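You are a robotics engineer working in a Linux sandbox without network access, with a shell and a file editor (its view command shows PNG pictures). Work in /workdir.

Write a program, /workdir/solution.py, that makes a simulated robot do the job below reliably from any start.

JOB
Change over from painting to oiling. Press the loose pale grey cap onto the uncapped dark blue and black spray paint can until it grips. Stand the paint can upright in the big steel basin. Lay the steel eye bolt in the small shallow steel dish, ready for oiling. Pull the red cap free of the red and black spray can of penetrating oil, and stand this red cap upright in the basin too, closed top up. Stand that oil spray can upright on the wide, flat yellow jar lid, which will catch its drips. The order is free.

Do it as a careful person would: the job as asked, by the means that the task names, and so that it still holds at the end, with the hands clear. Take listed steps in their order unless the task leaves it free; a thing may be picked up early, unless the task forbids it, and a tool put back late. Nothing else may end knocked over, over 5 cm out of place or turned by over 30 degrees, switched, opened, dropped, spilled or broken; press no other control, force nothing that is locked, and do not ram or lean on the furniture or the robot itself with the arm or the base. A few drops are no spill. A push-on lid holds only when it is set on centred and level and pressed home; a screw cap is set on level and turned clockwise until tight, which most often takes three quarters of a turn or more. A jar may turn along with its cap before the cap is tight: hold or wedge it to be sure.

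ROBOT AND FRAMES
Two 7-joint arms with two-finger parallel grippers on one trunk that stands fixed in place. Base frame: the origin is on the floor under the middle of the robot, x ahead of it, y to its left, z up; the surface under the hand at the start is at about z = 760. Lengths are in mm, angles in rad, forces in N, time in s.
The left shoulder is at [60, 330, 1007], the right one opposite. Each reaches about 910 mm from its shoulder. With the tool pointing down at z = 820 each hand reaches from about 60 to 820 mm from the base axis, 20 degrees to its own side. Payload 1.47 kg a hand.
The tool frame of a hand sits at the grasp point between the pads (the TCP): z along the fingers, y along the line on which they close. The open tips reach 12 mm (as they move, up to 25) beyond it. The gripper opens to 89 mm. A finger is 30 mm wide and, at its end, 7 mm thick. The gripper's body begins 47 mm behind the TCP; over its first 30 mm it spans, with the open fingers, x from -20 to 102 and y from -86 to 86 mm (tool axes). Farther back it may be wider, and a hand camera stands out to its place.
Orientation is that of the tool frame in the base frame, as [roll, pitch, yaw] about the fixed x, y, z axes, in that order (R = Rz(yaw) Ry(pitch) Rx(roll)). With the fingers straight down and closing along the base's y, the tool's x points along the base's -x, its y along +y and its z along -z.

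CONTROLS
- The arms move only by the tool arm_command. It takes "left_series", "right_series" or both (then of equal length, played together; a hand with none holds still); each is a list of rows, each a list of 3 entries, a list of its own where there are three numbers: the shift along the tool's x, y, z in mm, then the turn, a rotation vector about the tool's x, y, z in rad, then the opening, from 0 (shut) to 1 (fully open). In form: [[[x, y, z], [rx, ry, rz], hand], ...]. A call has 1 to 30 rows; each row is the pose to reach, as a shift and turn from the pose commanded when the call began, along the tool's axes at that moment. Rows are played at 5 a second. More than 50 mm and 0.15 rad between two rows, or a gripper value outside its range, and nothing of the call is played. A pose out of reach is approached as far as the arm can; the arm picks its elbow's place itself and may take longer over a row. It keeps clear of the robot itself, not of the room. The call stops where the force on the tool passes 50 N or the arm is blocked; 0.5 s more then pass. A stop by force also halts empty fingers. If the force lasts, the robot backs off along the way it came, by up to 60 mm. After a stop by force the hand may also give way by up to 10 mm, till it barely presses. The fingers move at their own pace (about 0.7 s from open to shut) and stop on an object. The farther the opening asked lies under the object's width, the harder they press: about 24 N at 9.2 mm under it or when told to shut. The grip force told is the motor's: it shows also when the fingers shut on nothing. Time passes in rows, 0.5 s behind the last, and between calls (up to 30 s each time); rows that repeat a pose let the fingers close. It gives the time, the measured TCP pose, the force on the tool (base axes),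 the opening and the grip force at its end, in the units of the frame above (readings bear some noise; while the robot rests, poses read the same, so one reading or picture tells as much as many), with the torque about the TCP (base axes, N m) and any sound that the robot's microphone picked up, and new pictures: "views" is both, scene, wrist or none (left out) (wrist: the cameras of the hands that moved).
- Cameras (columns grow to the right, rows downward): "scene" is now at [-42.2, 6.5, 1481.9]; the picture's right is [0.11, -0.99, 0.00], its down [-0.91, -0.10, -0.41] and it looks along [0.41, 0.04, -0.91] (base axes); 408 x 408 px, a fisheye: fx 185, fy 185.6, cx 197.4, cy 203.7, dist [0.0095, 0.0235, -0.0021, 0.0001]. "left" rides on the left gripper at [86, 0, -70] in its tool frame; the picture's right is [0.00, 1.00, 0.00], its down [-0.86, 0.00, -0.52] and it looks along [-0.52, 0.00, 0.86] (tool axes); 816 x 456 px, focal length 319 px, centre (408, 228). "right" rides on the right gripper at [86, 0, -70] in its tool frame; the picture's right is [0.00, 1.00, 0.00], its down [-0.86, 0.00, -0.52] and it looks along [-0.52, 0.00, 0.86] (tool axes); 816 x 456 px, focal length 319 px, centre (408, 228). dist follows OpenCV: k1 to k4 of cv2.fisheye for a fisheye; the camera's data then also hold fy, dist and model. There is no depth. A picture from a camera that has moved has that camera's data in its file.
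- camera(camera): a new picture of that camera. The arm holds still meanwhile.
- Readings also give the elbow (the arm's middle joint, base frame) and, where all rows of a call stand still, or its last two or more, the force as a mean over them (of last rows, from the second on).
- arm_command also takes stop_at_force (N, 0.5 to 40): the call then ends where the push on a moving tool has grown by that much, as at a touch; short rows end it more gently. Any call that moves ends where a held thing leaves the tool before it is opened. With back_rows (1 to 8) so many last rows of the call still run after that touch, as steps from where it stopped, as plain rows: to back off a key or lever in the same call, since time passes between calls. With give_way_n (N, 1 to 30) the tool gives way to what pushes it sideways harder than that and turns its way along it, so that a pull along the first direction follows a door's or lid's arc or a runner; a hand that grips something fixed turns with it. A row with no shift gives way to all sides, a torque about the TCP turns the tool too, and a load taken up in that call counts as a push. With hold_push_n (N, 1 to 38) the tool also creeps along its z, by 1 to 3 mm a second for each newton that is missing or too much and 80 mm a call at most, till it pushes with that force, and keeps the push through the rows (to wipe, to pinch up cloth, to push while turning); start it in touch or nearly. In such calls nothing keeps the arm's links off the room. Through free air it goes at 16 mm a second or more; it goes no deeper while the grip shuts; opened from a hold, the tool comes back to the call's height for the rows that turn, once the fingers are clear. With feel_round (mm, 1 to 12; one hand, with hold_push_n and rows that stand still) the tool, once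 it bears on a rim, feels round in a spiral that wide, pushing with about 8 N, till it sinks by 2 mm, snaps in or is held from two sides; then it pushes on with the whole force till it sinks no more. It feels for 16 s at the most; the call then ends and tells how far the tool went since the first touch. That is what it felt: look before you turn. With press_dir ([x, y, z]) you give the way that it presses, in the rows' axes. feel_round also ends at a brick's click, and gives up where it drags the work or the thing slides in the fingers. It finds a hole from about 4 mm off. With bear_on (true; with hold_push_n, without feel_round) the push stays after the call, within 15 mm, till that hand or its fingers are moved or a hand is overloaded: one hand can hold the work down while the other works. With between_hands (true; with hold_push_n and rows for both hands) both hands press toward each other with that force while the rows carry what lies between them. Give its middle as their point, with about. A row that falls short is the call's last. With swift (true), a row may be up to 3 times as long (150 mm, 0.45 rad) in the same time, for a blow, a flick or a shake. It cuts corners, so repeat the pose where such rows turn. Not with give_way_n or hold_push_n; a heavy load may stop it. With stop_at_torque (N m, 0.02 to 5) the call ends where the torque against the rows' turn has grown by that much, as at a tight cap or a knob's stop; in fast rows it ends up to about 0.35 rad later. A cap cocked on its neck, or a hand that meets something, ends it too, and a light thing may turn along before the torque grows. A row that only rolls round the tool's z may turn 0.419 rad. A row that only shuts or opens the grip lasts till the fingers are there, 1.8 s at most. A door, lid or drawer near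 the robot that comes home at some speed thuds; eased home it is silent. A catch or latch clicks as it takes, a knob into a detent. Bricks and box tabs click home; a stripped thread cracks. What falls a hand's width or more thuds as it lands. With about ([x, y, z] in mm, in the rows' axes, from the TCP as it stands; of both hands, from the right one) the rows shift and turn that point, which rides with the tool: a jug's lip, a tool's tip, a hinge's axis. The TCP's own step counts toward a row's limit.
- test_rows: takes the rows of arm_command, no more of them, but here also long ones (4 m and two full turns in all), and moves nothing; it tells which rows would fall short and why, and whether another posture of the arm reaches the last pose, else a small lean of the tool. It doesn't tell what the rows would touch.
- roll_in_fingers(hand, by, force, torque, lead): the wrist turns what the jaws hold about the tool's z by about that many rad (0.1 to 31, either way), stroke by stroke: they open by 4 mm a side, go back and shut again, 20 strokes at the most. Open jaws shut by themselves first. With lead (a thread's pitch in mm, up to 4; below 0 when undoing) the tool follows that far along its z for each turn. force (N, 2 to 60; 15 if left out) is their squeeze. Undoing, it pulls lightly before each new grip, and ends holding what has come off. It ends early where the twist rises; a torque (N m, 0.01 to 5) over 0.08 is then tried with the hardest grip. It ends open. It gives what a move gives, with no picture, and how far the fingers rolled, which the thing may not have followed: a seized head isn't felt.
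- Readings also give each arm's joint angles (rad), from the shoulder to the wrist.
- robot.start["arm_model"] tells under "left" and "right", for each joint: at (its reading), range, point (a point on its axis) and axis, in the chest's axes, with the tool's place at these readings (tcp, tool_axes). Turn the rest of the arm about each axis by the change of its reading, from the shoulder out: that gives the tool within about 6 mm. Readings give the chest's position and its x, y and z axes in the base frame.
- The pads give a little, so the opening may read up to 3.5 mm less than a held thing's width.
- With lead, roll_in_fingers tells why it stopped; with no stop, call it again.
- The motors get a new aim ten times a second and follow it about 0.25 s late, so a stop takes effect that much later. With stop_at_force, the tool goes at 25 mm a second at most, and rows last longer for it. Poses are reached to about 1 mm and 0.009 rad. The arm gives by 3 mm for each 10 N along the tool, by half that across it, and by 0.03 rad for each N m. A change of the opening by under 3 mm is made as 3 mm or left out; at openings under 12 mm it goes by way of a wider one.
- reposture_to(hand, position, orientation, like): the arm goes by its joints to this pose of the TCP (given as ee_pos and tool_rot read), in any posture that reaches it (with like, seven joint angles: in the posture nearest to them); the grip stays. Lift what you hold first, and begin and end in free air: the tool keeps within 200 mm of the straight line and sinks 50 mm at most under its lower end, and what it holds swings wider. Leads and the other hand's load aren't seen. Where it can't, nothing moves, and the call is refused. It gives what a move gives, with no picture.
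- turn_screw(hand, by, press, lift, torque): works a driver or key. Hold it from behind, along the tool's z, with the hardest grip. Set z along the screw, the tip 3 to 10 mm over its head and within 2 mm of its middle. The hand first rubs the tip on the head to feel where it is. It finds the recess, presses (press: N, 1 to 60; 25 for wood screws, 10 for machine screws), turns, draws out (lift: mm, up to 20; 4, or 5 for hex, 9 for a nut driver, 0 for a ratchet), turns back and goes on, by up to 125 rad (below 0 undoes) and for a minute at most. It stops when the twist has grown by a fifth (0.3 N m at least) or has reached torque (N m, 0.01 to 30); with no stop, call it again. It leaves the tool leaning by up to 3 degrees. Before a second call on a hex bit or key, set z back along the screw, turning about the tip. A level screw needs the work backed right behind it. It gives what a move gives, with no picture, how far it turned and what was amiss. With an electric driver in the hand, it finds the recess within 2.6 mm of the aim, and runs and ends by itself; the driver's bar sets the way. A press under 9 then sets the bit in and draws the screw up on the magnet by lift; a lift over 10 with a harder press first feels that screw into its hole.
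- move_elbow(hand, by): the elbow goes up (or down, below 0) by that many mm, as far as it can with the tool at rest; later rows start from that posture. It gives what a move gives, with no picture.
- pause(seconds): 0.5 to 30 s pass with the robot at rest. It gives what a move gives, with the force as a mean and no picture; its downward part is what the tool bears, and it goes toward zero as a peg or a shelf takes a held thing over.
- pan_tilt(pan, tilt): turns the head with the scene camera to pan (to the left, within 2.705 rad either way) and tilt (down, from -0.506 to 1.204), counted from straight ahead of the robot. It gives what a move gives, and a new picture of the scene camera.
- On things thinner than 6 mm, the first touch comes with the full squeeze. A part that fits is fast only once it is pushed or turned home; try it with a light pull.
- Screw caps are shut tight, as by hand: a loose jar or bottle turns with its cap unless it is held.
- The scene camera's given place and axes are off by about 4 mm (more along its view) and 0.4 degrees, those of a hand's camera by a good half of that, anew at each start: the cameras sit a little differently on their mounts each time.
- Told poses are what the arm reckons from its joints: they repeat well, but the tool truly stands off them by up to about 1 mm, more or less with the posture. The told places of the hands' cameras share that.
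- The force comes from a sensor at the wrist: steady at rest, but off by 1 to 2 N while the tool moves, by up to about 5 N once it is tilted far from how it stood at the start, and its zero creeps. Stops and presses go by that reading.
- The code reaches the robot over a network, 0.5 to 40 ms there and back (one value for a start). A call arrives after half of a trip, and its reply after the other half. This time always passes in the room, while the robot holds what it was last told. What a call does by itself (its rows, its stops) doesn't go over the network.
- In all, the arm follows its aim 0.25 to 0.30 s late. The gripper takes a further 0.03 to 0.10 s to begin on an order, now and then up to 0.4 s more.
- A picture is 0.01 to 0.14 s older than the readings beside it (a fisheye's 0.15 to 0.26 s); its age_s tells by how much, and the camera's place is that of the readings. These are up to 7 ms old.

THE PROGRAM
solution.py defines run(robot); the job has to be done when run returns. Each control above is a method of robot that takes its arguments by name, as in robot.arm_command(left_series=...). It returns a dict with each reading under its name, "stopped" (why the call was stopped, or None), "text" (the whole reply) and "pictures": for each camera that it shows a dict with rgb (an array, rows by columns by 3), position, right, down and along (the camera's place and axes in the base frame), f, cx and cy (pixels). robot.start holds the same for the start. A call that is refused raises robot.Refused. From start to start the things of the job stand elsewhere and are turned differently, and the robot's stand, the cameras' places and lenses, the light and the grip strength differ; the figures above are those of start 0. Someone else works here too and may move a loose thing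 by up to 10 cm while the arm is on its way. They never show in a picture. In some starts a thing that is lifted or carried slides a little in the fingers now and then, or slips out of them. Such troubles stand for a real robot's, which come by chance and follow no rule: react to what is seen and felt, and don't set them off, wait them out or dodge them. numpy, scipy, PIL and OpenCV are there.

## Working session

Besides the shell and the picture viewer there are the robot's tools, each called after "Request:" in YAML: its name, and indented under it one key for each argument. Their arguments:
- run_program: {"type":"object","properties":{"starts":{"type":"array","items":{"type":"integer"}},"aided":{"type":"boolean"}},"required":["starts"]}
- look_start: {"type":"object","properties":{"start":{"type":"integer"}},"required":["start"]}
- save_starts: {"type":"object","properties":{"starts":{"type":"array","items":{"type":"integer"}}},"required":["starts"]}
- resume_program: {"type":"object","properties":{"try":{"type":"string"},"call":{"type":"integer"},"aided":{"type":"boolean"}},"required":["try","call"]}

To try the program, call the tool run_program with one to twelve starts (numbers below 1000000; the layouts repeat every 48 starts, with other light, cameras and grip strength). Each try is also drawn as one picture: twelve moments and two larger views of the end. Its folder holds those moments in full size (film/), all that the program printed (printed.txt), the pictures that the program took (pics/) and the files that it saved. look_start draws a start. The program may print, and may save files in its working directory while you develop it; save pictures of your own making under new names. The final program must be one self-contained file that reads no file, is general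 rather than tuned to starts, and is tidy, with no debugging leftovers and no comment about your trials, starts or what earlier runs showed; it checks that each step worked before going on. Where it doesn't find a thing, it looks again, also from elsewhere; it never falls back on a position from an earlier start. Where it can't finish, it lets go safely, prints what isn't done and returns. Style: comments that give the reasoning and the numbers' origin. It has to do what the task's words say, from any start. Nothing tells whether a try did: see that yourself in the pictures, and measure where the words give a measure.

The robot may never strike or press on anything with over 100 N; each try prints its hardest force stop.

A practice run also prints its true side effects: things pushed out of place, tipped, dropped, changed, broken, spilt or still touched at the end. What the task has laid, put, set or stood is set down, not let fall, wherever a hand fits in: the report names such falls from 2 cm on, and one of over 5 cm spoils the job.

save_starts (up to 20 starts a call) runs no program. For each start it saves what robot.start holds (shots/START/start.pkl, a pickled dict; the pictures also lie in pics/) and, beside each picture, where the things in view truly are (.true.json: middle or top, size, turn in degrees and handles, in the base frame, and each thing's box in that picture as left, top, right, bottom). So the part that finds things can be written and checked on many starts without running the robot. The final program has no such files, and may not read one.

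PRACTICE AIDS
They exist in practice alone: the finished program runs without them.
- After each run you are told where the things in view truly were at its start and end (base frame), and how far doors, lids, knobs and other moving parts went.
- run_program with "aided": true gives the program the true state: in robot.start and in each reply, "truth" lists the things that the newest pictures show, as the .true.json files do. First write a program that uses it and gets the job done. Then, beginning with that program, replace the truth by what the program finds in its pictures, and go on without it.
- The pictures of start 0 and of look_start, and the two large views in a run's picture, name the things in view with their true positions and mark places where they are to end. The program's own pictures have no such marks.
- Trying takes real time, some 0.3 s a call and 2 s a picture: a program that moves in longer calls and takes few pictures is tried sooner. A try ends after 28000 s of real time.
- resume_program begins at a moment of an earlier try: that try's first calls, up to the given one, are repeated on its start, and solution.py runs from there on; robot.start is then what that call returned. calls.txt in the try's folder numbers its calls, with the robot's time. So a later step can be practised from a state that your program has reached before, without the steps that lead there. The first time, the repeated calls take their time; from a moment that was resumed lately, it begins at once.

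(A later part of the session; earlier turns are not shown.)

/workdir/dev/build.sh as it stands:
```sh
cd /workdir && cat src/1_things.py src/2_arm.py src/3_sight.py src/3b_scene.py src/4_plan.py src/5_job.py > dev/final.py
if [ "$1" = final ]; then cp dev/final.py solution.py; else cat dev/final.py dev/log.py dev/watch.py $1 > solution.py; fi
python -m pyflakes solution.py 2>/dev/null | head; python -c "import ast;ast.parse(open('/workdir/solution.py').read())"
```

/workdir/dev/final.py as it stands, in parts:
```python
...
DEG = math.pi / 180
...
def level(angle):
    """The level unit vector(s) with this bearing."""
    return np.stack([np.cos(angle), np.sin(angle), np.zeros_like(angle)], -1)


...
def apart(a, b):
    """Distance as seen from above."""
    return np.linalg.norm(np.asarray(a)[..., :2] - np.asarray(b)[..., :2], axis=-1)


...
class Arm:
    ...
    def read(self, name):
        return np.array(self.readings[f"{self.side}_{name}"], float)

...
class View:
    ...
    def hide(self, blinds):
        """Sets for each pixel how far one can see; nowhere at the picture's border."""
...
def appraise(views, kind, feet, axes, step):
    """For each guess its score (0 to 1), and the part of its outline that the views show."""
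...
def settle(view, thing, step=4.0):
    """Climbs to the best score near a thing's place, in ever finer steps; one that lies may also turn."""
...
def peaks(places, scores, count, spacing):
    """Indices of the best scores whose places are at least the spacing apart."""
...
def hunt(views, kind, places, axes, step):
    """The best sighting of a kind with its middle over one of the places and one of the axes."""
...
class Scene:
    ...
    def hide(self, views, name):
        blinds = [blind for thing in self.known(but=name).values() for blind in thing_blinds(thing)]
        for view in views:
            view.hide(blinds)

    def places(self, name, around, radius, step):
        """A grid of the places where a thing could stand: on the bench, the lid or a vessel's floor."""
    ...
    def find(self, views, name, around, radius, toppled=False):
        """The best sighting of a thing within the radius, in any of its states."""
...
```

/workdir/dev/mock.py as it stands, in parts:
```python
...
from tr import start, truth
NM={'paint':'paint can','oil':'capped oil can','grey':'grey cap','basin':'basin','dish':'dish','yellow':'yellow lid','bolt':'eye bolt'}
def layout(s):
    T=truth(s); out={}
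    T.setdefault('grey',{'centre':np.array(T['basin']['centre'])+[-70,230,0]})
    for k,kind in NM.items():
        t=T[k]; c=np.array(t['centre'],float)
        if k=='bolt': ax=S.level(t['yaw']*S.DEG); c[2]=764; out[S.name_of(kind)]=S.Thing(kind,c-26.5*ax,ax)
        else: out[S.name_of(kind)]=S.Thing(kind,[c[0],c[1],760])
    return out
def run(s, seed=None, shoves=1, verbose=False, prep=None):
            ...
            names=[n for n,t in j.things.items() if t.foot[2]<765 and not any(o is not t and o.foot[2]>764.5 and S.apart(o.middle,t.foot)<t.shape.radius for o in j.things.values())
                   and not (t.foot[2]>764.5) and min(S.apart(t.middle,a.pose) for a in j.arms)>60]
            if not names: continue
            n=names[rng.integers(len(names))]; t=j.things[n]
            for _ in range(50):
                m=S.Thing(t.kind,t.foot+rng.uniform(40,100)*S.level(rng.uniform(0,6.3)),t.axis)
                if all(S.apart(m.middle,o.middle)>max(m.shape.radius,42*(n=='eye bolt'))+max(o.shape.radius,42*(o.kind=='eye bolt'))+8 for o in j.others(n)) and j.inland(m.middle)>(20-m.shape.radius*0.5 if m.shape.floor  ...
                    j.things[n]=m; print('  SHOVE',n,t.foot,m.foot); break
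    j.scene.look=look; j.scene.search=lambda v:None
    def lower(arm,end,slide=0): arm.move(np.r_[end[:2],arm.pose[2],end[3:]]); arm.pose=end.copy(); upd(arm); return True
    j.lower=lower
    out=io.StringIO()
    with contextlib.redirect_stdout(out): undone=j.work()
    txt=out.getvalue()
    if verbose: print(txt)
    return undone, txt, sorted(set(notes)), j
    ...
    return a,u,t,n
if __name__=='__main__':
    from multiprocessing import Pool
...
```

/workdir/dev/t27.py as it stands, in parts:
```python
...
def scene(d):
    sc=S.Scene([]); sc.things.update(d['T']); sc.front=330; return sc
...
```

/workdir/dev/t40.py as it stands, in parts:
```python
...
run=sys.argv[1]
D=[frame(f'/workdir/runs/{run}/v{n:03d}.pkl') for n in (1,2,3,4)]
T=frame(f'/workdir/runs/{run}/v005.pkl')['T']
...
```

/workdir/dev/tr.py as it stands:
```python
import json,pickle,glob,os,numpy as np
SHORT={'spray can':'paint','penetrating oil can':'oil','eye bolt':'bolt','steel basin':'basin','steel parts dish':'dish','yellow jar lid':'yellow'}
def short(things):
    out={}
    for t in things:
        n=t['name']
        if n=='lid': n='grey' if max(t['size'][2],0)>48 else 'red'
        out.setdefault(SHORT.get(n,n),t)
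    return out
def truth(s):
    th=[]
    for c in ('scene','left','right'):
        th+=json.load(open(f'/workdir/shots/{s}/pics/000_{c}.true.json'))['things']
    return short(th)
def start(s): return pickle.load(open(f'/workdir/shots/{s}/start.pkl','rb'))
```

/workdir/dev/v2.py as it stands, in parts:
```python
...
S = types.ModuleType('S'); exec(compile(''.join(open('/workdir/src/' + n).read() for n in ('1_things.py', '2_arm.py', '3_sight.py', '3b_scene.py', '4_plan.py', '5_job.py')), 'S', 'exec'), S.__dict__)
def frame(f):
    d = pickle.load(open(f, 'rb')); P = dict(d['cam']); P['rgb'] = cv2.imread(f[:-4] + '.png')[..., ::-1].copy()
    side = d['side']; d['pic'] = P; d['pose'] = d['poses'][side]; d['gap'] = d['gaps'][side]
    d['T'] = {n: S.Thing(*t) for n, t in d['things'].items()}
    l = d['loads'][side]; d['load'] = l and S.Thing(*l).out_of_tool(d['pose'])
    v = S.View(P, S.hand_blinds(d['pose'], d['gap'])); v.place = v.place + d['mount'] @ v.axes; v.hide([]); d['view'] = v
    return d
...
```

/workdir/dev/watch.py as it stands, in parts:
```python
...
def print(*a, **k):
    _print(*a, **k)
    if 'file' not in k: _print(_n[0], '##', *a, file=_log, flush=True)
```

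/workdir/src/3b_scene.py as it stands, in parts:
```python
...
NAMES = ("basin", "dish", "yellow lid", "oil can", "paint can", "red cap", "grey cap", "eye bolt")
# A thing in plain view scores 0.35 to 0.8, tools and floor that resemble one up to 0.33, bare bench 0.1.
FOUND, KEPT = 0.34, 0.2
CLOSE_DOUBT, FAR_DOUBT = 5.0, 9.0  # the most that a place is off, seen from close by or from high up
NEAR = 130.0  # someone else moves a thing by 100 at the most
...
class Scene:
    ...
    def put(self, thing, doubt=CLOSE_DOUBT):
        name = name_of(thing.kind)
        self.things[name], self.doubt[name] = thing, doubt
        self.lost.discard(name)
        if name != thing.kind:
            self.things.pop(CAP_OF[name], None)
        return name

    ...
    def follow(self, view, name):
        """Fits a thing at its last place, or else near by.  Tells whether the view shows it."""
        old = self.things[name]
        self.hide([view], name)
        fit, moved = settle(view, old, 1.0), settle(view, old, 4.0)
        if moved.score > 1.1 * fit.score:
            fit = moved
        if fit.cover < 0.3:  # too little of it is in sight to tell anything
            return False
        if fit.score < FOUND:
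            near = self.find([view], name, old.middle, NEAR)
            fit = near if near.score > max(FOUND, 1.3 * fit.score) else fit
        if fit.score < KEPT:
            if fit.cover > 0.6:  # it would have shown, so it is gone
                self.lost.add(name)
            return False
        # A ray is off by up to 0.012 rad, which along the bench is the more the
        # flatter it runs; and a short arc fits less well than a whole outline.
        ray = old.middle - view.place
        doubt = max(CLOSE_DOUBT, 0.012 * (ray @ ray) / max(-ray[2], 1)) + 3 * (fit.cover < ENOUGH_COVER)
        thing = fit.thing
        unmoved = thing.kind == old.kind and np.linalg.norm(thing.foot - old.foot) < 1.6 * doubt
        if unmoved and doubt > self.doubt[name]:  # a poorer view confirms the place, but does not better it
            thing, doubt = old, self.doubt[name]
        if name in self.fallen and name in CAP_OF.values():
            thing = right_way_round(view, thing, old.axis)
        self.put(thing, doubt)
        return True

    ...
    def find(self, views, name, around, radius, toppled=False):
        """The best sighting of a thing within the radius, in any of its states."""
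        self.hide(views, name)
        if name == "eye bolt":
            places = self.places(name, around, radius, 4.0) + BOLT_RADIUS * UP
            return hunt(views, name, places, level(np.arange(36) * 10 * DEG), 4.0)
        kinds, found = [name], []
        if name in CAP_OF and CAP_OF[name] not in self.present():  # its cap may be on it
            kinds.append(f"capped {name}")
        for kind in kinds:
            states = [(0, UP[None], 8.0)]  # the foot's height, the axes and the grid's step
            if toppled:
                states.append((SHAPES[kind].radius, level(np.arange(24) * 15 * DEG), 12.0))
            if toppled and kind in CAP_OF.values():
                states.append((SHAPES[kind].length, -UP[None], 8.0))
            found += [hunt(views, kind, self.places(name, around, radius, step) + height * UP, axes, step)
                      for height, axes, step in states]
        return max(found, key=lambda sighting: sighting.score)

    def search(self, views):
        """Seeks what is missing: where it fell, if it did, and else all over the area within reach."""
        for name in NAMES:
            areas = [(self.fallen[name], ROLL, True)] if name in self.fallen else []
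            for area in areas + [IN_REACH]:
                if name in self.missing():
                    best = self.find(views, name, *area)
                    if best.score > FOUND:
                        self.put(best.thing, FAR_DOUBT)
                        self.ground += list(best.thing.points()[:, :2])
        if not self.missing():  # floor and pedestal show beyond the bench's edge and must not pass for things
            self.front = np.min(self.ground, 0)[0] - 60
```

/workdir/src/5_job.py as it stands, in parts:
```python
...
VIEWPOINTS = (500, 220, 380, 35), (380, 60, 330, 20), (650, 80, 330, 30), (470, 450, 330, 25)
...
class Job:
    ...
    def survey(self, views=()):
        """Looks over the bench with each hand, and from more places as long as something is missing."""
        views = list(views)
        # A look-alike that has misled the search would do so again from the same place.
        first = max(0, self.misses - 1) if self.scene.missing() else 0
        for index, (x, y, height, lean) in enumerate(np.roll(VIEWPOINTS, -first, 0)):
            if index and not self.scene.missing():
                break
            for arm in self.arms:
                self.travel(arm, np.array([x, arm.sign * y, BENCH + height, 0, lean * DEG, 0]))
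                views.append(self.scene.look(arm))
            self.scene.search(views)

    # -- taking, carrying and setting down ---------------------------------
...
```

```bash
cd /workdir/dev; cat > t41.py <<'E'
"""offline: rank of the true thing in each stage of the first search"""
from v2 import *
import re, os
from mock import layout
from multiprocessing import Pool
class A: load=None; side='x'
def one(run):
    s=int(run.split('start')[1]); L=layout(s%48)
    D=[frame(f'/workdir/runs/{run}/v{n:03d}.pkl') for n in (1,2,3,4)]
    if D[0]['before'] or D[3]['before'] or abs(D[2]['pose'][0]-500)>3 or abs(D[0]['pose'][4])>0.05: return None
    out={}
    for tag,views in (('4',[d['view'] for d in D]),('2',[d['view'] for d in D[2:]])):
        sc=S.Scene([]); sc.things.update({n:t for n,t in L.items() if n!='eye bolt'})
        t0=time.process_time()
        r=sc.find(views,'eye bolt',*S.IN_REACH)
        own=[S.settle(v,L['eye bolt']) for v in views]; own=[f.score for f in own if f.cover>0.5]
        out[tag]=(round(float(r.score),2), round(float(S.apart(r.thing.foot,L['eye bolt'].foot))), round(float(np.mean(own)),2) if own else None, round(time.process_time()-t0,1))
    return run,out
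if __name__=='__main__':
    runs=[f.split('/')[3] for f in sorted(glob.glob('/workdir/runs/*/v004.pkl'))]
    runs=[r for r in runs if r>='019']
    n=0; cpu=[]
    with Pool(2) as P:
        for r in P.imap(one,runs):
            if r is None: continue
            n+=1; cpu.append(r[1]['4'][3])
            if any(v[1]>12 or v[0]<0.42 for v in r[1].values()): print(r,flush=True)
    print(n,np.mean(cpu))
E
time python t41.py 2>&1 | tail -30
```

```text
('019_start22', {'4': (0.31, 475, 0.55, 1.4), '2': (0.55, 2, 0.55, 0.8)})
('019_start23', {'4': (0.33, 513, 0.51, 1.4), '2': (0.51, 2, 0.51, 0.8)})
('024_start28', {'4': (0.61, 2, 0.62, 1.4), '2': (0.3, 479, None, 0.7)})
('024_start29', {'4': (0.52, 1, 0.52, 1.3), '2': (0.21, 412, 0.4, 0.7)})
('024_start33', {'4': (0.35, 536, 0.57, 1.3), '2': (0.57, 3, 0.57, 0.7)})
('024_start37', {'4': (0.59, 1, 0.59, 1.4), '2': (0.29, 657, 0.59, 0.7)})
('053_start20', {'4': (0.31, 574, 0.55, 1.2), '2': (0.52, 1, 0.51, 0.7)})
('062_start1072', {'4': (0.37, 538, 0.53, 1.2), '2': (0.53, 3, 0.53, 0.7)})
82 1.3097560975609757
real	1m34.669s
user	3m4.833s
sys	0m1.384s
```

```bash
cd /workdir/dev; cat > t42.py <<'E'
"""offline: rank of the true bolt in each stage of the search"""
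from v2 import *
from mock import layout
from multiprocessing import Pool
def one(run):
    s=int(run.split('start')[1]); L=layout(s%48); true=L['eye bolt']
    D=[frame(f'/workdir/runs/{run}/v{n:03d}.pkl') for n in (1,2,3,4)]
    if D[0]['before'] or D[3]['before'] or abs(D[2]['pose'][0]-500)>3 or abs(D[0]['pose'][4])>0.05: return None
    out={}
    for tag,views in (('4',[d['view'] for d in D]),('2',[d['view'] for d in D[2:]])):
        sc=S.Scene([]); sc.things.update({n:t for n,t in L.items() if n!='eye bolt'})
        sc.hide(views,'eye bolt'); g=sc.places('eye bolt',*S.IN_REACH,4.0)+4*S.UP
        def scan(kind,feet,axes):
            s,c=np.hstack([S.appraise(views,kind,feet[i:i+2000],axes[i:i+2000],4.0) for i in range(0,len(feet),2000)]); return s*(c*len(views)>0.4)
        e=scan('eye',g,np.tile(S.UP,(len(g),1))); I=S.peaks(g,e,60,12); P=g[I]
        r1=[k for k,p in enumerate(P) if S.apart(p,true.foot)<9]
        res=[r1[:1]]
        for nd in (36,72):
            axes=S.level(np.arange(nd)*360/nd*S.DEG); feet,ax=np.repeat(P[:30],nd,0),np.tile(axes,(30,1))
            b=scan('eye bolt',feet,ax)
            res.append([k for k,i in enumerate(S.peaks(feet,b,30,25)) if S.apart(feet[i],true.foot)<9 and ax[i]@true.axis>0.9][:1])
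        out[tag]=res
    return run,out
if __name__=='__main__':
    runs=[f.split('/')[3] for f in sorted(glob.glob('/workdir/runs/*/v004.pkl'))]
    with Pool(2) as P:
        for r in P.imap(one,[r for r in runs if r>='019']):
            if r and any(x!=[0] for v in r[1].values() for x in v): print(r,flush=True)
E
time python t42.py 2>&1 | tail -40
```

```text
('019_start14', {'4': [[0], [0], [0]], '2': [[0], [1], [0]]})
('019_start15', {'4': [[0], [1], [0]], '2': [[0], [0], [0]]})
('019_start22', {'4': [[0], [6], [0]], '2': [[0], [0], [0]]})
('019_start23', {'4': [[0], [9], [0]], '2': [[0], [4], [0]]})
('024_start28', {'4': [[0], [0], [0]], '2': [[0], [19], [19]]})
('024_start29', {'4': [[0], [0], [0]], '2': [[], [], []]})
('024_start31', {'4': [[0], [1], [0]], '2': [[0], [1], [0]]})
('024_start33', {'4': [[0], [8], [0]], '2': [[0], [2], [0]]})
('024_start35', {'4': [[0], [1], [0]], '2': [[0], [0], [0]]})
('024_start37', {'4': [[0], [5], [0]], '2': [[0], [6], [0]]})
('024_start39', {'4': [[0], [2], [0]], '2': [[0], [0], [0]]})
('025_start36', {'4': [[0], [0], [0]], '2': [[0], [2], [0]]})
('026_start31', {'4': [[0], [1], [0]], '2': [[0], [0], [0]]})
('033_start4', {'4': [[0], [1], [0]], '2': [[0], [0], [0]]})
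('038_start100', {'4': [[0], [1], [0]], '2': [[0], [2], [0]]})
('038_start105', {'4': [[0], [5], [0]], '2': [[0], [0], [0]]})
('040_start148', {'4': [[0], [3], [0]], '2': [[0], [4], [0]]})
('042_start205', {'4': [[0], [4], [0]], '2': [[0], [0], [0]]})
('042_start206', {'4': [[0], [1], [1]], '2': [[0], [0], [0]]})
('042_start207', {'4': [[0], [0], [0]], '2': [[0], [1], [0]]})
('042_start212', {'4': [[0], [0], [0]], '2': [[0], [1], [0]]})
('053_start20', {'4': [[0], [19], [0]], '2': [[0], [0], [0]]})
('054_start12', {'4': [[0], [0], [0]], '2': [[0], [3], [0]]})
('062_start1072', {'4': [[0], [14], [0]], '2': [[0], [0], [0]]})
('062_start1073', {'4': [[1], [0], [0]], '2': [[1], [0], [0]]})
('062_start1076', {'4': [[0], [0], [0]], '2': [[0], [2], [0]]})
real	1m23.688s
user	2m43.942s
sys	0m1.084s
```

```bash
cd /workdir; python - <<'E'
def sub(f, old, new):
    s = open(f).read(); assert s.count(old) == 1, (f, old, s.count(old)); open(f, 'w').write(s.replace(old, new))
f='src/3b_scene.py'
sub(f, '''            return hunt(views, name, places, level(np.arange(36) * 10 * DEG), 4.0)''',
 '''            # Half a step of 5 degrees moves the shank's end by less than the wire's radius.
            return hunt(views, name, places, level(np.arange(72) * 5 * DEG), 4.0)''')
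sub(f, '''# A thing in plain view scores 0.35 to 0.8, tools and floor that resemble one up to 0.33, bare bench 0.1.
FOUND, KEPT = 0.34, 0.2
''', '''# A thing in plain view scores 0.4 to 0.8, a tool that resembles one 0.2 to 0.37, bare bench 0.1.
SURE, FOUND, KEPT = 0.4, 0.34, 0.2
''')
sub(f, '''        if fit.score < KEPT:
            if fit.cover > 0.6:''', '''        if fit.score < (FOUND if name in self.lost else KEPT):
            if fit.cover > 0.6:''')
sub(f, '''    def search(self, views):''', '''    def search(self, views, least_score):''')
sub(f, '''                    if best.score > FOUND:
                        self.put(best.thing, FAR_DOUBT)''', '''                    if best.score > least_score:
                        self.put(best.thing, FAR_DOUBT)''')
sub('src/5_job.py', '''            self.scene.search(views)
''', '''            # A poor match will do only when no viewpoint has shown a better one.
            self.scene.search(views, SURE if index + 1 < len(VIEWPOINTS) else FOUND)
''')
E
sed -i 's/j.scene.search=lambda v:None/j.scene.search=lambda *v:None/' dev/mock.py; cd dev; python t41.py | tail
```

```text
('024_start28', {'4': (0.62, 3, 0.62, 1.3), '2': (0.23, 444, None, 0.7)})
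('024_start29', {'4': (0.52, 1, 0.52, 1.3), '2': (0.2, 225, 0.4, 0.7)})
82 1.3121951219512193
```

```bash
cd /workdir/dev; cat > t43.py <<'E'
"""offline: the first search for all kinds"""
from v2 import *
from mock import layout
from multiprocessing import Pool
def one(run):
    s=int(run.split('start')[1]); L=layout(s%48)
    D=[frame(f'/workdir/runs/{run}/v{n:03d}.pkl') for n in (1,2,3,4)]
    if D[0]['before'] or D[3]['before'] or abs(D[2]['pose'][0]-500)>3 or abs(D[0]['pose'][4])>0.05: return None
    out=[]
    views=[d['view'] for d in D[2:]]
    for name in L:
        if name=='eye bolt': continue
        sc=S.Scene([]); sc.things.update({n:t for n,t in L.items() if n!=name and (name!='paint can' or True)})
        r=sc.find(views,name,*S.IN_REACH)
        own=[S.settle(v,L[name]) for v in views]; own=[f.score for f in own if f.cover>0.5]
        d=round(float(S.apart(r.thing.foot,L[name].foot))) if r.thing else None
        if d is None or d>12 or r.score<0.42 or r.thing.kind!=L[name].kind: out.append((name,r.thing and r.thing.kind,round(float(r.score),2),d,round(float(np.mean(own)),2) if own else None))
    return run,out
if __name__=='__main__':
    runs=[f.split('/')[3] for f in sorted(glob.glob('/workdir/runs/*/v004.pkl'))]
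    with Pool(2) as P:
        for r in P.imap(one,[r for r in runs if r>='019']):
            if r and r[1]: print(r,flush=True)
E
time python t43.py | tail -30
```

```text
('019_start23', [('grey cap', 'grey cap', 0.24, 269, None)])
('024_start29', [('oil can', 'capped oil can', 0.4, 1, 0.4)])
('024_start35', [('grey cap', 'grey cap', 0.28, 524, None)])
('033_start4', [('paint can', None, 0.0, None, None)])
('038_start100', [('paint can', None, 0.0, None, None)])
('040_start148', [('paint can', None, 0.0, None, None)])
('042_start210', [('oil can', None, 0.0, None, None)])
('042_start212', [('oil can', None, 0.0, None, None)])
('053_start20', [('oil can', None, 0.0, None, None)])
('062_start1076', [('oil can', None, 0.0, None, None)])
real	3m29.033s
user	6m19.215s
sys	0m30.169s
```

```bash
cd /workdir; sh dev/build.sh; rm -f runs/0[0-1]*/v*.png runs/0[0-1]*/v*.pkl.bak; df -h /workdir | tail -1
```

```text
/dev/vda        252G  9.5G   72G  12% /
```

Request:
run_program:
  starts: [1120,1078,1079,1080,1081,1082,1083,1084,1085,1086,1087,1088]

```text
start 1120: the program ran to its end; ended at 236 s after 150 calls; force stops 0; side effects: none; picture: runs/063_start1120/film.png
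truly, at the start (base frame, mm): spray can middle [733.0, -88.0, 849.0], turned -95.0 degrees; steel basin middle [570.0, -280.0, 797.0], turned -90.0 degrees; eye bolt middle [457.0, 160.0, 764.0], turned 135.0 degrees; steel parts dish middle [484.0, 319.0, 781.0], turned -12.0 degrees; penetrating oil can middle [686.0, 31.0, 841.0], turned -68.0 degrees; lid middle [686.0, 31.0, 913.0], turned -68.0 degrees; yellow jar lid middle [680.0, 300.0, 768.0], turned -90.0 degrees; lid middle [500.0, -50.0, 786.0], turned -90.0 degrees
truly, at the end (base frame, mm): spray can middle [533.0, -269.0, 853.0], turned -94.0 degrees; steel basin middle [570.0, -280.0, 797.0], turned -90.0 degrees; eye bolt middle [484.0, 318.0, 778.0], turned -180.0 degrees; steel parts dish middle [484.0, 319.0, 781.0], turned -12.0 degrees; penetrating oil can middle [682.0, 299.0, 857.0], turned -47.0 degrees; lid middle [609.0, -269.0, 787.0], turned -137.0 degrees; yellow jar lid middle [680.0, 300.0, 768.0], turned -90.0 degrees; lid middle [533.0, -269.0, 937.0], turned -90.0 degrees
truly, parts that move: top middle drawer unit drawer slides from 0 (shut) to 455 (open) mm: 0 at the start, 0 to 0 on the way, 0 at the end; green motor shaft turns from 0 (shut) to 360 (open) degrees: -0 at the start, -0 to -0 on the way, -0 at the end; second middle drawer unit drawer slides from 0 (shut) to 455 (open) mm: 0 at the start, 0 to 0 on the way, 0 at the end; blue pliers handle turns from 0 (shut) to 32 (open) degrees: 0 at the start, 0 to 0 on the way, 0 at the end; red pliers handle turns from 0 (shut) to 32 (open) degrees: -0 at the start, -0 to -0 on the way, -0 at the end; third middle drawer unit drawer slides from 0 (shut) to 455 (open) mm: 0 at the start, 0 to 0 on the way, 0 at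 the end
Next: pull the red cap off the oil can
Next: stand the oil can on the yellow lid
Next: set the grey cap on the paint can
Next: stand the paint can in the basin
Next: lay the eye bolt in the dish
The job is done.

start 1078: the program ran to its end; ended at 284 s after 180 calls; force stops 0; side effects: none; picture: runs/063_start1078/film.png
truly, at the start (base frame, mm): spray can middle [707.0, 108.0, 849.0], turned -132.0 degrees; steel basin middle [570.0, -230.0, 797.0], turned -90.0 degrees; eye bolt middle [503.0, 105.0, 764.0], turned -122.0 degrees; steel parts dish middle [471.0, 304.0, 781.0], turned 91.0 degrees; penetrating oil can middle [652.0, 214.0, 841.0], turned -93.0 degrees; lid middle [652.0, 214.0, 913.0], turned -93.0 degrees; yellow jar lid middle [680.0, 350.0, 768.0], turned -90.0 degrees; lid middle [500.0, 0.0, 786.0], turned -90.0 degrees
truly, at the end (base frame, mm): spray can middle [532.0, -222.0, 853.0], turned -147.0 degrees; steel basin middle [570.0, -230.0, 797.0], turned -90.0 degrees; eye bolt middle [474.0, 303.0, 778.0], turned -15.0 degrees; steel parts dish middle [471.0, 304.0, 781.0], turned 91.0 degrees; penetrating oil can middle [682.0, 350.0, 857.0], turned -78.0 degrees; lid middle [608.0, -221.0, 787.0], turned -133.0 degrees; yellow jar lid middle [680.0, 350.0, 768.0], turned -90.0 degrees; lid middle [532.0, -222.0, 937.0], turned -104.0 degrees
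truly, parts that move: top middle drawer unit drawer slides from 0 (shut) to 455 (open) mm: 0 at the start, 0 to 0 on the way, 0 at the end; second middle drawer unit drawer slides from 0 (shut) to 455 (open) mm: 0 at the start, 0 to 0 on the way, 0 at the end; green motor shaft turns from 0 (shut) to 360 (open) degrees: -0 at the start, -0 to -0 on the way, -0 at the end; blue pliers handle turns from 0 (shut) to 32 (open) degrees: 0 at the start, 0 to 0 on the way, 0 at the end; red pliers handle turns from 0 (shut) to 32 (open) degrees: -0 at the start, -0 to -0 on the way, -0 at the end; third middle drawer unit drawer slides from 0 (shut) to 455 (open) mm: 0 at the start, 0 to 0 on the way, 0 at the end
Next: pull the red cap off the oil can
Next: stand the oil can on the yellow lid
Next: set the grey cap on the paint can
Next: stand the paint can in the basin
Next: lay the eye bolt in the dish
  the fingers missed the eye bolt
Next: lay the eye bolt in the dish
The job is done.

start 1079: the program ran to its end; ended at 809 s after 447 calls; force stops 0; side effects: spray paint/cap on the floor; picture: runs/063_start1079/film.png
truly, at the start (base frame, mm): spray can middle [528.0, -65.0, 849.0], turned 180.0 degrees; steel basin middle [520.0, -230.0, 797.0], turned -90.0 degrees; eye bolt middle [411.0, 122.0, 764.0], turned -93.0 degrees; steel parts dish middle [462.0, 284.0, 781.0], turned -110.0 degrees; penetrating oil can middle [774.0, 155.0, 841.0], turned 76.0 degrees; lid middle [774.0, 155.0, 913.0], turned 76.0 degrees; yellow jar lid middle [630.0, 350.0, 768.0], turned -90.0 degrees; lid middle [450.0, 0.0, 786.0], turned -90.0 degrees
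truly, at the end (base frame, mm): spray can middle [701.0, 240.0, 849.0], turned -150.0 degrees; steel basin middle [520.0, -230.0, 797.0], turned -90.0 degrees; eye bolt middle [464.0, 283.0, 778.0], turned -15.0 degrees; steel parts dish middle [462.0, 284.0, 781.0], turned -110.0 degrees; penetrating oil can middle [629.0, 351.0, 857.0], turned 95.0 degrees; lid middle [635.0, -159.0, 783.0], turned -105.0 degrees; yellow jar lid middle [630.0, 350.0, 768.0], turned -90.0 degrees
truly, parts that move: green motor shaft turns from 0 (shut) to 360 (open) degrees: -0 at the start, -0 to -0 on the way, -0 at the end; top middle drawer unit drawer slides from 0 (shut) to 455 (open) mm: 0 at the start, 0 to 0 on the way, 0 at the end; blue pliers handle turns from 0 (shut) to 32 (open) degrees: 0 at the start, 0 to 0 on the way, 0 at the end; second middle drawer unit drawer slides from 0 (shut) to 455 (open) mm: 0 at the start, 0 to 0 on the way, 0 at the end; red pliers handle turns from 0 (shut) to 32 (open) degrees: -0 at the start, -0 to -0 on the way, -0 at the end; third middle drawer unit drawer slides from 0 (shut) to 455 (open) mm: 0 at the start, 0 to 0 on the way, 0 at the end
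Next: pull the red cap off the oil can
Next: pull the red cap off the oil can
  the red cap slipped from the fingers
Next: stand the red cap in the basin
  no hand can do that with the red cap
Next: stand the oil can on the yellow lid
Next: set the grey cap on the paint can
  the grey cap slipped from the fingers
Next: lay the eye bolt in the dish
Next: stand the red cap in the basin
  no hand can do that with the red cap
  no hand can do that with the red cap
Next: stand the red cap in the basin
  no hand can do that with the red cap
  no hand can do that with the red cap
Next: stand the red cap in the basin
  no hand can do that with the red cap
  no hand can do that with the red cap
Next: stand the red cap in the basin
  no hand can do that with the red cap
  no hand can do that with the red cap
Next: stand the red cap in the basin
  no hand can do that with the red cap
  no hand can do that with the red cap
Next: stand the red cap in the basin
  no hand can do that with the red cap
  no hand can do that with the red cap
Next: stand the red cap in the basin
  no hand can do that with the red cap
  no hand can do that with the red cap
Not done: stand the red cap in the basin; set the grey cap on the paint can; press the grey cap home; stand the paint can in the basin

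start 1080: the program ran to its end; ended at 244 s after 153 calls; force stops 0; side effects: none; picture: runs/063_start1080/film.png
truly, at the start (base frame, mm): spray can middle [768.0, -102.0, 849.0], turned -13.0 degrees; steel basin middle [620.0, -280.0, 797.0], turned -90.0 degrees; eye bolt middle [639.0, 54.0, 764.0], turned 94.0 degrees; steel parts dish middle [525.0, 391.0, 781.0], turned 148.0 degrees; penetrating oil can middle [722.0, 36.0, 841.0], turned 100.0 degrees; lid middle [722.0, 36.0, 913.0], turned 100.0 degrees; yellow jar lid middle [730.0, 300.0, 768.0], turned -90.0 degrees; lid middle [550.0, -50.0, 786.0], turned -90.0 degrees
truly, at the end (base frame, mm): spray can middle [583.0, -290.0, 853.0], turned -16.0 degrees; steel basin middle [620.0, -280.0, 797.0], turned -90.0 degrees; eye bolt middle [527.0, 390.0, 778.0], turned 180.0 degrees; steel parts dish middle [525.0, 391.0, 781.0], turned 148.0 degrees; penetrating oil can middle [732.0, 300.0, 857.0], turned 122.0 degrees; lid middle [660.0, -269.0, 787.0], turned 40.0 degrees; yellow jar lid middle [730.0, 300.0, 768.0], turned -90.0 degrees; lid middle [583.0, -290.0, 937.0], turned -107.0 degrees
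truly, parts that move: top middle drawer unit drawer slides from 0 (shut) to 455 (open) mm: 0 at the start, 0 to 0 on the way, 0 at the end; green motor shaft turns from 0 (shut) to 360 (open) degrees: -0 at the start, -0 to -0 on the way, -0 at the end; second middle drawer unit drawer slides from 0 (shut) to 455 (open) mm: 0 at the start, 0 to 0 on the way, 0 at the end; blue pliers handle turns from 0 (shut) to 32 (open) degrees: 0 at the start, 0 to 0 on the way, 0 at the end; red pliers handle turns from 0 (shut) to 32 (open) degrees: -0 at the start, -0 to -0 on the way, -0 at the end; third middle drawer unit drawer slides from 0 (shut) to 455 (open) mm: 0 at the start, 0 to 0 on the way, 0 at the end; parts case latch turns from 0 (shut) to 90 (open) degrees: -0 at the start, -0 to -0 on the way, -0 at the end; top left drawer unit drawer slides from 0 (shut) to 455 (open) mm: 0 at the start, 0 to 0 on the way, 0 at the end
Next: pull the red cap off the oil can
Next: stand the oil can on the yellow lid
Next: set the grey cap on the paint can
Next: stand the paint can in the basin
Next: lay the eye bolt in the dish
The job is done.

start 1081: the program ran to its end; ended at 280 s after 179 calls; force stops 0; side effects: none; picture: runs/063_start1081/film.png
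truly, at the start (base frame, mm): spray can middle [595.0, 9.0, 849.0], turned -20.0 degrees; steel basin middle [570.0, -230.0, 797.0], turned -90.0 degrees; eye bolt middle [443.0, 224.0, 764.0], turned 109.0 degrees; steel parts dish middle [464.0, 576.0, 781.0], turned 47.0 degrees; penetrating oil can middle [655.0, 171.0, 841.0], turned 16.0 degrees; lid middle [655.0, 171.0, 913.0], turned 16.0 degrees; yellow jar lid middle [680.0, 350.0, 768.0], turned -90.0 degrees; lid middle [500.0, 0.0, 786.0], turned -90.0 degrees
truly, at the end (base frame, mm): spray can middle [531.0, -231.0, 853.0], turned -35.0 degrees; steel basin middle [570.0, -230.0, 797.0], turned -90.0 degrees; eye bolt middle [465.0, 577.0, 778.0], turned -150.0 degrees; steel parts dish middle [464.0, 576.0, 781.0], turned 47.0 degrees; penetrating oil can middle [680.0, 351.0, 857.0], turned 32.0 degrees; lid middle [608.0, -230.0, 787.0], turned -45.0 degrees; yellow jar lid middle [680.0, 350.0, 768.0], turned -90.0 degrees; lid middle [531.0, -231.0, 937.0], turned -89.0 degrees
truly, parts that move: top middle drawer unit drawer slides from 0 (shut) to 455 (open) mm: 0 at the start, 0 to 0 on the way, 0 at the end; green motor shaft turns from 0 (shut) to 360 (open) degrees: -0 at the start, -0 to -0 on the way, -0 at the end; second middle drawer unit drawer slides from 0 (shut) to 455 (open) mm: 0 at the start, 0 to 0 on the way, 0 at the end; blue pliers handle turns from 0 (shut) to 32 (open) degrees: 0 at the start, 0 to 0 on the way, 0 at the end; red pliers handle turns from 0 (shut) to 32 (open) degrees: -0 at the start, -0 to -0 on the way, -0 at the end; third middle drawer unit drawer slides from 0 (shut) to 455 (open) mm: 0 at the start, 0 to 0 on the way, 0 at the end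; top left drawer unit drawer slides from 0 (shut) to 455 (open) mm: 0 at the start, 0 to 0 on the way, 0 at the end; parts case lid turns from 0 (shut) to 115 (open) degrees: -0 at the start, -0 to -0 on the way, -0 at the end
Next: pull the red cap off the oil can
Next: stand the oil can on the yellow lid
Next: set the grey cap on the paint can
Next: stand the paint can in the basin
Next: lay the eye bolt in the dish
  the fingers missed the eye bolt
Next: lay the eye bolt in the dish
The job is done.

start 1082: the program ran to its end; ended at 279 s after 178 calls; force stops 0; side effects: none; picture: runs/063_start1082/film.png
truly, at the start (base frame, mm): spray can middle [539.0, 102.0, 849.0], turned -167.0 degrees; steel basin middle [570.0, -230.0, 797.0], turned -90.0 degrees; eye bolt middle [435.0, 114.0, 764.0], turned -1.0 degrees; steel parts dish middle [501.0, 340.0, 781.0], turned 93.0 degrees; penetrating oil can middle [702.0, 173.0, 841.0], turned -150.0 degrees; lid middle [702.0, 173.0, 913.0], turned -150.0 degrees; yellow jar lid middle [680.0, 350.0, 768.0], turned -90.0 degrees; lid middle [500.0, 0.0, 786.0], turned -90.0 degrees
truly, at the end (base frame, mm): spray can middle [530.0, -219.0, 853.0], turned 162.0 degrees; steel basin middle [570.0, -230.0, 797.0], turned -90.0 degrees; eye bolt middle [499.0, 342.0, 778.0], turned 0.0 degrees; steel parts dish middle [501.0, 340.0, 781.0], turned 93.0 degrees; penetrating oil can middle [681.0, 350.0, 857.0], turned -135.0 degrees; lid middle [611.0, -225.0, 787.0], turned 125.0 degrees; yellow jar lid middle [680.0, 350.0, 768.0], turned -90.0 degrees; lid middle [530.0, -219.0, 937.0], turned -108.0 degrees
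truly, parts that move: top middle drawer unit drawer slides from 0 (shut) to 455 (open) mm: 0 at the start, 0 to 0 on the way, 0 at the end; blue pliers handle turns from 0 (shut) to 32 (open) degrees: 0 at the start, 0 to 0 on the way, 0 at the end; green motor shaft turns from 0 (shut) to 360 (open) degrees: -0 at the start, -0 to -0 on the way, -0 at the end; second middle drawer unit drawer slides from 0 (shut) to 455 (open) mm: 0 at the start, 0 to 0 on the way, 0 at the end; red pliers handle turns from 0 (shut) to 32 (open) degrees: -0 at the start, -0 to -0 on the way, -0 at the end; third middle drawer unit drawer slides from 0 (shut) to 455 (open) mm: 0 at the start, 0 to 0 on the way, 0 at the end
Next: pull the red cap off the oil can
Next: pull the red cap off the oil can
Next: stand the oil can on the yellow lid
Next: set the grey cap on the paint can
Next: stand the paint can in the basin
Next: lay the eye bolt in the dish
The job is done.

start 1083: the program ran to its end; ended at 313 s after 201 calls; force stops 0; side effects: none; picture: runs/063_start1083/film.png
truly, at the start (base frame, mm): spray can middle [730.0, 84.0, 849.0], turned -60.0 degrees; steel basin middle [620.0, -230.0, 797.0], turned -90.0 degrees; eye bolt middle [470.0, 190.0, 764.0], turned -54.0 degrees; steel parts dish middle [586.0, 519.0, 781.0], turned -15.0 degrees; penetrating oil can middle [700.0, 200.0, 841.0], turned -90.0 degrees; lid middle [700.0, 200.0, 913.0], turned -90.0 degrees; yellow jar lid middle [730.0, 350.0, 768.0], turned -90.0 degrees; lid middle [550.0, 0.0, 786.0], turned -90.0 degrees
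truly, at the end (base frame, mm): spray can middle [649.0, -200.0, 853.0], turned -74.0 degrees; steel basin middle [620.0, -230.0, 797.0], turned -90.0 degrees; eye bolt middle [590.0, 520.0, 778.0], turned 15.0 degrees; steel parts dish middle [586.0, 519.0, 781.0], turned -15.0 degrees; penetrating oil can middle [733.0, 349.0, 857.0], turned -77.0 degrees; lid middle [589.0, -261.0, 787.0], turned -123.0 degrees; yellow jar lid middle [730.0, 350.0, 768.0], turned -90.0 degrees; lid middle [649.0, -200.0, 937.0], turned -82.0 degrees
truly, parts that move: top middle drawer unit drawer slides from 0 (shut) to 455 (open) mm: 0 at the start, 0 to 0 on the way, 0 at the end; green motor shaft turns from 0 (shut) to 360 (open) degrees: -0 at the start, -0 to -0 on the way, -0 at the end; second middle drawer unit drawer slides from 0 (shut) to 455 (open) mm: 0 at the start, 0 to 0 on the way, 0 at the end; blue pliers handle turns from 0 (shut) to 32 (open) degrees: 0 at the start, 0 to 0 on the way, 0 at the end; red pliers handle turns from 0 (shut) to 32 (open) degrees: -0 at the start, -0 to -0 on the way, -0 at the end; third middle drawer unit drawer slides from 0 (shut) to 455 (open) mm: 0 at the start, 0 to 0 on the way, 0 at the end; top left drawer unit drawer slides from 0 (shut) to 455 (open) mm: 0 at the start, 0 to 0 on the way, 0 at the end; parts case lid turns from 0 (shut) to 115 (open) degrees: -0 at the start, -0 to -0 on the way, -0 at the end
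Next: pull the red cap off the oil can
Next: pull the red cap off the oil can
Next: stand the oil can on the yellow lid
Next: set the grey cap on the paint can
  the grey cap slipped from the fingers
Next: set the grey cap on the paint can
Next: stand the paint can in the basin
Next: lay the eye bolt in the dish
The job is done.

start 1084: the program ran to its end; ended at 252 s after 161 calls; force stops 0; side effects: none; picture: runs/063_start1084/film.png
truly, at the start (base frame, mm): spray can middle [713.0, -97.0, 849.0], turned -101.0 degrees; steel basin middle [570.0, -330.0, 797.0], turned -90.0 degrees; eye bolt middle [462.0, 7.0, 764.0], turned -145.0 degrees; steel parts dish middle [471.0, 419.0, 781.0], turned 50.0 degrees; penetrating oil can middle [679.0, 12.0, 841.0], turned -134.0 degrees; lid middle [679.0, 12.0, 913.0], turned -134.0 degrees; yellow jar lid middle [680.0, 250.0, 768.0], turned -90.0 degrees; lid middle [500.0, -100.0, 786.0], turned -90.0 degrees
truly, at the end (base frame, mm): spray can middle [530.0, -330.0, 853.0], turned -116.0 degrees; steel basin middle [570.0, -330.0, 797.0], turned -90.0 degrees; eye bolt middle [474.0, 419.0, 778.0], turned -165.0 degrees; steel parts dish middle [471.0, 419.0, 781.0], turned 50.0 degrees; penetrating oil can middle [680.0, 249.0, 857.0], turned -119.0 degrees; lid middle [612.0, -329.0, 787.0], turned 142.0 degrees; yellow jar lid middle [680.0, 250.0, 768.0], turned -90.0 degrees; lid middle [530.0, -330.0, 937.0], turned -108.0 degrees; parts case latch middle [607.0, 716.0, 810.0], turned to -0.0 degrees (shut 0.0, open 90.0)
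truly, parts that move: parts case latch turns from 0 (shut) to 90 (open) degrees: -0 at the start, -0 to -0 on the way, -0 at the end; top middle drawer unit drawer slides from 0 (shut) to 455 (open) mm: 0 at the start, 0 to 0 on the way, 0 at the end; green motor shaft turns from 0 (shut) to 360 (open) degrees: -0 at the start, -0 to -0 on the way, -0 at the end; second middle drawer unit drawer slides from 0 (shut) to 455 (open) mm: 0 at the start, 0 to 0 on the way, 0 at the end; blue pliers handle turns from 0 (shut) to 32 (open) degrees: 0 at the start, 0 to 0 on the way, 0 at the end; red pliers handle turns from 0 (shut) to 32 (open) degrees: -0 at the start, -0 to -0 on the way, -0 at the end; top left drawer unit drawer slides from 0 (shut) to 455 (open) mm: 0 at the start, 0 to 0 on the way, 0 at the end; parts case lid turns from 0 (shut) to 115 (open) degrees: -0 at the start, -0 to -0 on the way, -0 at the end
Next: pull the red cap off the oil can
Next: stand the oil can on the yellow lid
Next: set the grey cap on the paint can
Next: stand the paint can in the basin
Next: lay the eye bolt in the dish
The job is done.

start 1085: the program ran to its end; ended at 358 s after 225 calls; force stops 0; side effects: none; picture: runs/063_start1085/film.png
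truly, at the start (base frame, mm): spray can middle [705.0, -42.0, 849.0], turned -98.0 degrees; steel basin middle [620.0, -230.0, 797.0], turned -90.0 degrees; eye bolt middle [500.0, 425.0, 764.0], turned -18.0 degrees; steel parts dish middle [563.0, 608.0, 781.0], turned 76.0 degrees; penetrating oil can middle [833.0, 176.0, 841.0], turned -80.0 degrees; lid middle [833.0, 176.0, 913.0], turned -80.0 degrees; yellow jar lid middle [730.0, 350.0, 768.0], turned -90.0 degrees
truly, at the end (base frame, mm): spray can middle [648.0, -201.0, 853.0], turned -116.0 degrees; steel basin middle [620.0, -230.0, 797.0], turned -90.0 degrees; eye bolt middle [564.0, 609.0, 778.0], turned 30.0 degrees; steel parts dish middle [563.0, 608.0, 781.0], turned 76.0 degrees; penetrating oil can middle [732.0, 351.0, 857.0], turned -49.0 degrees; lid middle [589.0, -252.0, 787.0], turned -125.0 degrees; yellow jar lid middle [730.0, 350.0, 768.0], turned -90.0 degrees; lid middle [648.0, -201.0, 937.0], turned -108.0 degrees
truly, parts that move: top middle drawer unit drawer slides from 0 (shut) to 455 (open) mm: 0 at the start, 0 to 0 on the way, 0 at the end; second middle drawer unit drawer slides from 0 (shut) to 455 (open) mm: 0 at the start, 0 to 0 on the way, 0 at the end; blue pliers handle turns from 0 (shut) to 32 (open) degrees: 0 at the start, 0 to 0 on the way, 0 at the end; red pliers handle turns from 0 (shut) to 32 (open) degrees: -0 at the start, -0 to -0 on the way, -0 at the end; third middle drawer unit drawer slides from 0 (shut) to 455 (open) mm: 0 at the start, 0 to 0 on the way, 0 at the end; parts case latch turns from 0 (shut) to 90 (open) degrees: -0 at the start, -0 to -0 on the way, -0 at the end; top left drawer unit drawer slides from 0 (shut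) to 455 (open) mm: 0 at the start, 0 to 0 on the way, 0 at the end; parts case lid turns from 0 (shut) to 115 (open) degrees: -0 at the start, -0 to -0 on the way, -0 at the end
Next: pull the red cap off the oil can
Next: pull the red cap off the oil can
Next: stand the oil can on the yellow lid
Next: set the grey cap on the paint can
Next: stand the paint can in the basin
  the grey cap came off by itself
Next: set the grey cap on the paint can
Next: stand the paint can in the basin
Next: lay the eye bolt in the dish
The job is done.

start 1086: the program ran to its end; ended at 274 s after 171 calls; force stops 0; side effects: none; picture: runs/063_start1086/film.png
truly, at the start (base frame, mm): spray can middle [619.0, 0.0, 849.0], turned -73.0 degrees; steel basin middle [570.0, -230.0, 797.0], turned -90.0 degrees; eye bolt middle [507.0, 126.0, 764.0], turned -17.0 degrees; steel parts dish middle [468.0, 405.0, 781.0], turned 2.0 degrees; penetrating oil can middle [664.0, 169.0, 841.0], turned 1.0 degrees; lid middle [664.0, 169.0, 913.0], turned 1.0 degrees; yellow jar lid middle [680.0, 350.0, 768.0], turned -90.0 degrees; lid middle [500.0, 0.0, 786.0], turned -90.0 degrees
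truly, at the end (base frame, mm): spray can middle [599.0, -202.0, 853.0], turned -87.0 degrees; steel basin middle [570.0, -230.0, 797.0], turned -90.0 degrees; eye bolt middle [470.0, 405.0, 778.0], turned 0.0 degrees; steel parts dish middle [468.0, 405.0, 781.0], turned 2.0 degrees; penetrating oil can middle [680.0, 350.0, 857.0], turned 13.0 degrees; lid middle [531.0, -242.0, 787.0], turned -46.0 degrees; yellow jar lid middle [680.0, 350.0, 768.0], turned -90.0 degrees; lid middle [599.0, -202.0, 937.0], turned -89.0 degrees
truly, parts that move: top middle drawer unit drawer slides from 0 (shut) to 455 (open) mm: 0 at the start, 0 to 0 on the way, 0 at the end; green motor shaft turns from 0 (shut) to 360 (open) degrees: -0 at the start, -0 to -0 on the way, -0 at the end; second middle drawer unit drawer slides from 0 (shut) to 455 (open) mm: 0 at the start, 0 to 0 on the way, 0 at the end; blue pliers handle turns from 0 (shut) to 32 (open) degrees: 0 at the start, 0 to 0 on the way, 0 at the end; red pliers handle turns from 0 (shut) to 32 (open) degrees: -0 at the start, -0 to -0 on the way, -0 at the end; third middle drawer unit drawer slides from 0 (shut) to 455 (open) mm: 0 at the start, 0 to 0 on the way, 0 at the end; top left drawer unit drawer slides from 0 (shut) to 455 (open) mm: 0 at the start, 0 to 0 on the way, 0 at the end
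Next: pull the red cap off the oil can
Next: stand the oil can on the yellow lid
Next: set the grey cap on the paint can
Next: stand the paint can in the basin
Next: stand the paint can in the basin
Next: lay the eye bolt in the dish
The job is done.

start 1087: the program ran to its end; ended at 275 s after 178 calls; force stops 0; side effects: none; picture: runs/063_start1087/film.png
truly, at the start (base frame, mm): spray can middle [538.0, 95.0, 849.0], turned -138.0 degrees; steel basin middle [620.0, -230.0, 797.0], turned -90.0 degrees; eye bolt middle [606.0, 250.0, 764.0], turned -164.0 degrees; steel parts dish middle [545.0, 456.0, 781.0], turned -5.0 degrees; penetrating oil can middle [707.0, 143.0, 841.0], turned 113.0 degrees; lid middle [707.0, 143.0, 913.0], turned 113.0 degrees; yellow jar lid middle [730.0, 350.0, 768.0], turned -90.0 degrees; lid middle [550.0, 0.0, 786.0], turned -90.0 degrees
truly, at the end (base frame, mm): spray can middle [585.0, -220.0, 853.0], turned -168.0 degrees; steel basin middle [620.0, -230.0, 797.0], turned -90.0 degrees; eye bolt middle [547.0, 456.0, 778.0], turned -166.0 degrees; steel parts dish middle [545.0, 456.0, 781.0], turned -5.0 degrees; penetrating oil can middle [732.0, 349.0, 857.0], turned 129.0 degrees; lid middle [661.0, -216.0, 787.0], turned 44.0 degrees; yellow jar lid middle [730.0, 350.0, 768.0], turned -90.0 degrees; lid middle [585.0, -220.0, 937.0], turned -120.0 degrees
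truly, parts that move: top middle drawer unit drawer slides from 0 (shut) to 455 (open) mm: 0 at the start, 0 to 0 on the way, 0 at the end; second middle drawer unit drawer slides from 0 (shut) to 455 (open) mm: 0 at the start, 0 to 0 on the way, 0 at the end; blue pliers handle turns from 0 (shut) to 32 (open) degrees: 0 at the start, 0 to 0 on the way, 0 at the end; green motor shaft turns from 0 (shut) to 360 (open) degrees: -0 at the start, -0 to -0 on the way, -0 at the end; red pliers handle turns from 0 (shut) to 32 (open) degrees: -0 at the start, -0 to -0 on the way, -0 at the end; third middle drawer unit drawer slides from 0 (shut) to 455 (open) mm: 0 at the start, 0 to 0 on the way, 0 at the end; parts case latch turns from 0 (shut) to 90 (open) degrees: -0 at the start, -0 to -0 on the way, -0 at the end; top left drawer unit drawer slides from 0 (shut) to 455 (open) mm: 0 at the start, 0 to 0 on the way, 0 at the end
Next: pull the red cap off the oil can
Next: pull the red cap off the oil can
Next: stand the oil can on the yellow lid
Next: set the grey cap on the paint can
Next: stand the paint can in the basin
Next: lay the eye bolt in the dish
The job is done.

start 1088: the program ran to its end; ended at 354 s after 228 calls; force stops 0; side effects: none; picture: runs/063_start1088/film.png
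truly, at the start (base frame, mm): spray can middle [428.0, -170.0, 849.0], turned 17.0 degrees; steel basin middle [370.0, -380.0, 797.0], turned -90.0 degrees; eye bolt middle [226.0, 63.0, 764.0], turned -96.0 degrees; steel parts dish middle [299.0, 326.0, 781.0], turned 18.0 degrees; penetrating oil can middle [632.0, 24.0, 841.0], turned 69.0 degrees; lid middle [632.0, 24.0, 913.0], turned 69.0 degrees; yellow jar lid middle [480.0, 200.0, 768.0], turned -90.0 degrees; lid middle [300.0, -150.0, 786.0], turned -90.0 degrees
truly, at the end (base frame, mm): spray can middle [332.0, -370.0, 853.0], turned -14.0 degrees; steel basin middle [370.0, -380.0, 797.0], turned -90.0 degrees; eye bolt middle [301.0, 327.0, 778.0], turned -4.0 degrees; steel parts dish middle [299.0, 326.0, 781.0], turned 18.0 degrees; penetrating oil can middle [481.0, 201.0, 857.0], turned 89.0 degrees; lid middle [405.0, -392.0, 787.0], turned -49.0 degrees; yellow jar lid middle [480.0, 200.0, 768.0], turned -90.0 degrees; lid middle [332.0, -370.0, 937.0], turned -121.0 degrees; parts case latch middle [407.0, 666.0, 810.0], turned to -0.0 degrees (shut 0.0, open 90.0); pry bar middle [508.0, -488.0, 767.0], turned -162.0 degrees; parts case lid middle [444.0, 750.0, 825.0], turned to -0.0 degrees (shut 0.0, open 115.0); hex nut middle [483.0, 678.0, 767.0], turned -90.0 degrees; red pliers handle middle [618.0, -453.0, 773.0], turned to -0.0 degrees (shut 0.0, open 32.0); hex nut middle [514.0, 699.0, 767.0], turned -70.0 degrees; parts case middle [443.0, 748.0, 790.0], turned -24.0 degrees; red pliers middle [610.0, -430.0, 770.0], turned -179.0 degrees
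truly, parts that move: parts case latch turns from 0 (shut) to 90 (open) degrees: -0 at the start, -0 to -0 on the way, -0 at the end; parts case lid turns from 0 (shut) to 115 (open) degrees: -0 at the start, -0 to -0 on the way, -0 at the end; red pliers handle turns from 0 (shut) to 32 (open) degrees: -0 at the start, -0 to -0 on the way, -0 at the end; blue pliers handle turns from 0 (shut) to 32 (open) degrees: 0 at the start, 0 to 0 on the way, 0 at the end; green motor shaft turns from 0 (shut) to 360 (open) degrees: -0 at the start, -0 to -0 on the way, -0 at the end; top middle drawer unit drawer slides from 0 (shut) to 455 (open) mm: 0 at the start, 0 to 0 on the way, 0 at the end; second middle drawer unit drawer slides from 0 (shut) to 455 (open) mm: 0 at the start, 0 to 0 on the way, 0 at the end; second left drawer unit drawer slides from 0 (shut) to 455 (open) mm: 0 at the start, 0 to 0 on the way, 0 at the end
Next: pull the red cap off the oil can
Next: stand the oil can on the yellow lid
  the oil can slipped from the fingers
Next: stand the oil can on the yellow lid
Next: set the grey cap on the paint can
Next: stand the paint can in the basin
Next: lay the eye bolt in the dish
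  the fingers missed the eye bolt
Next: lay the eye bolt in the dish
  the eye bolt slipped from the fingers
Next: lay the eye bolt in the dish
The job is done.
```

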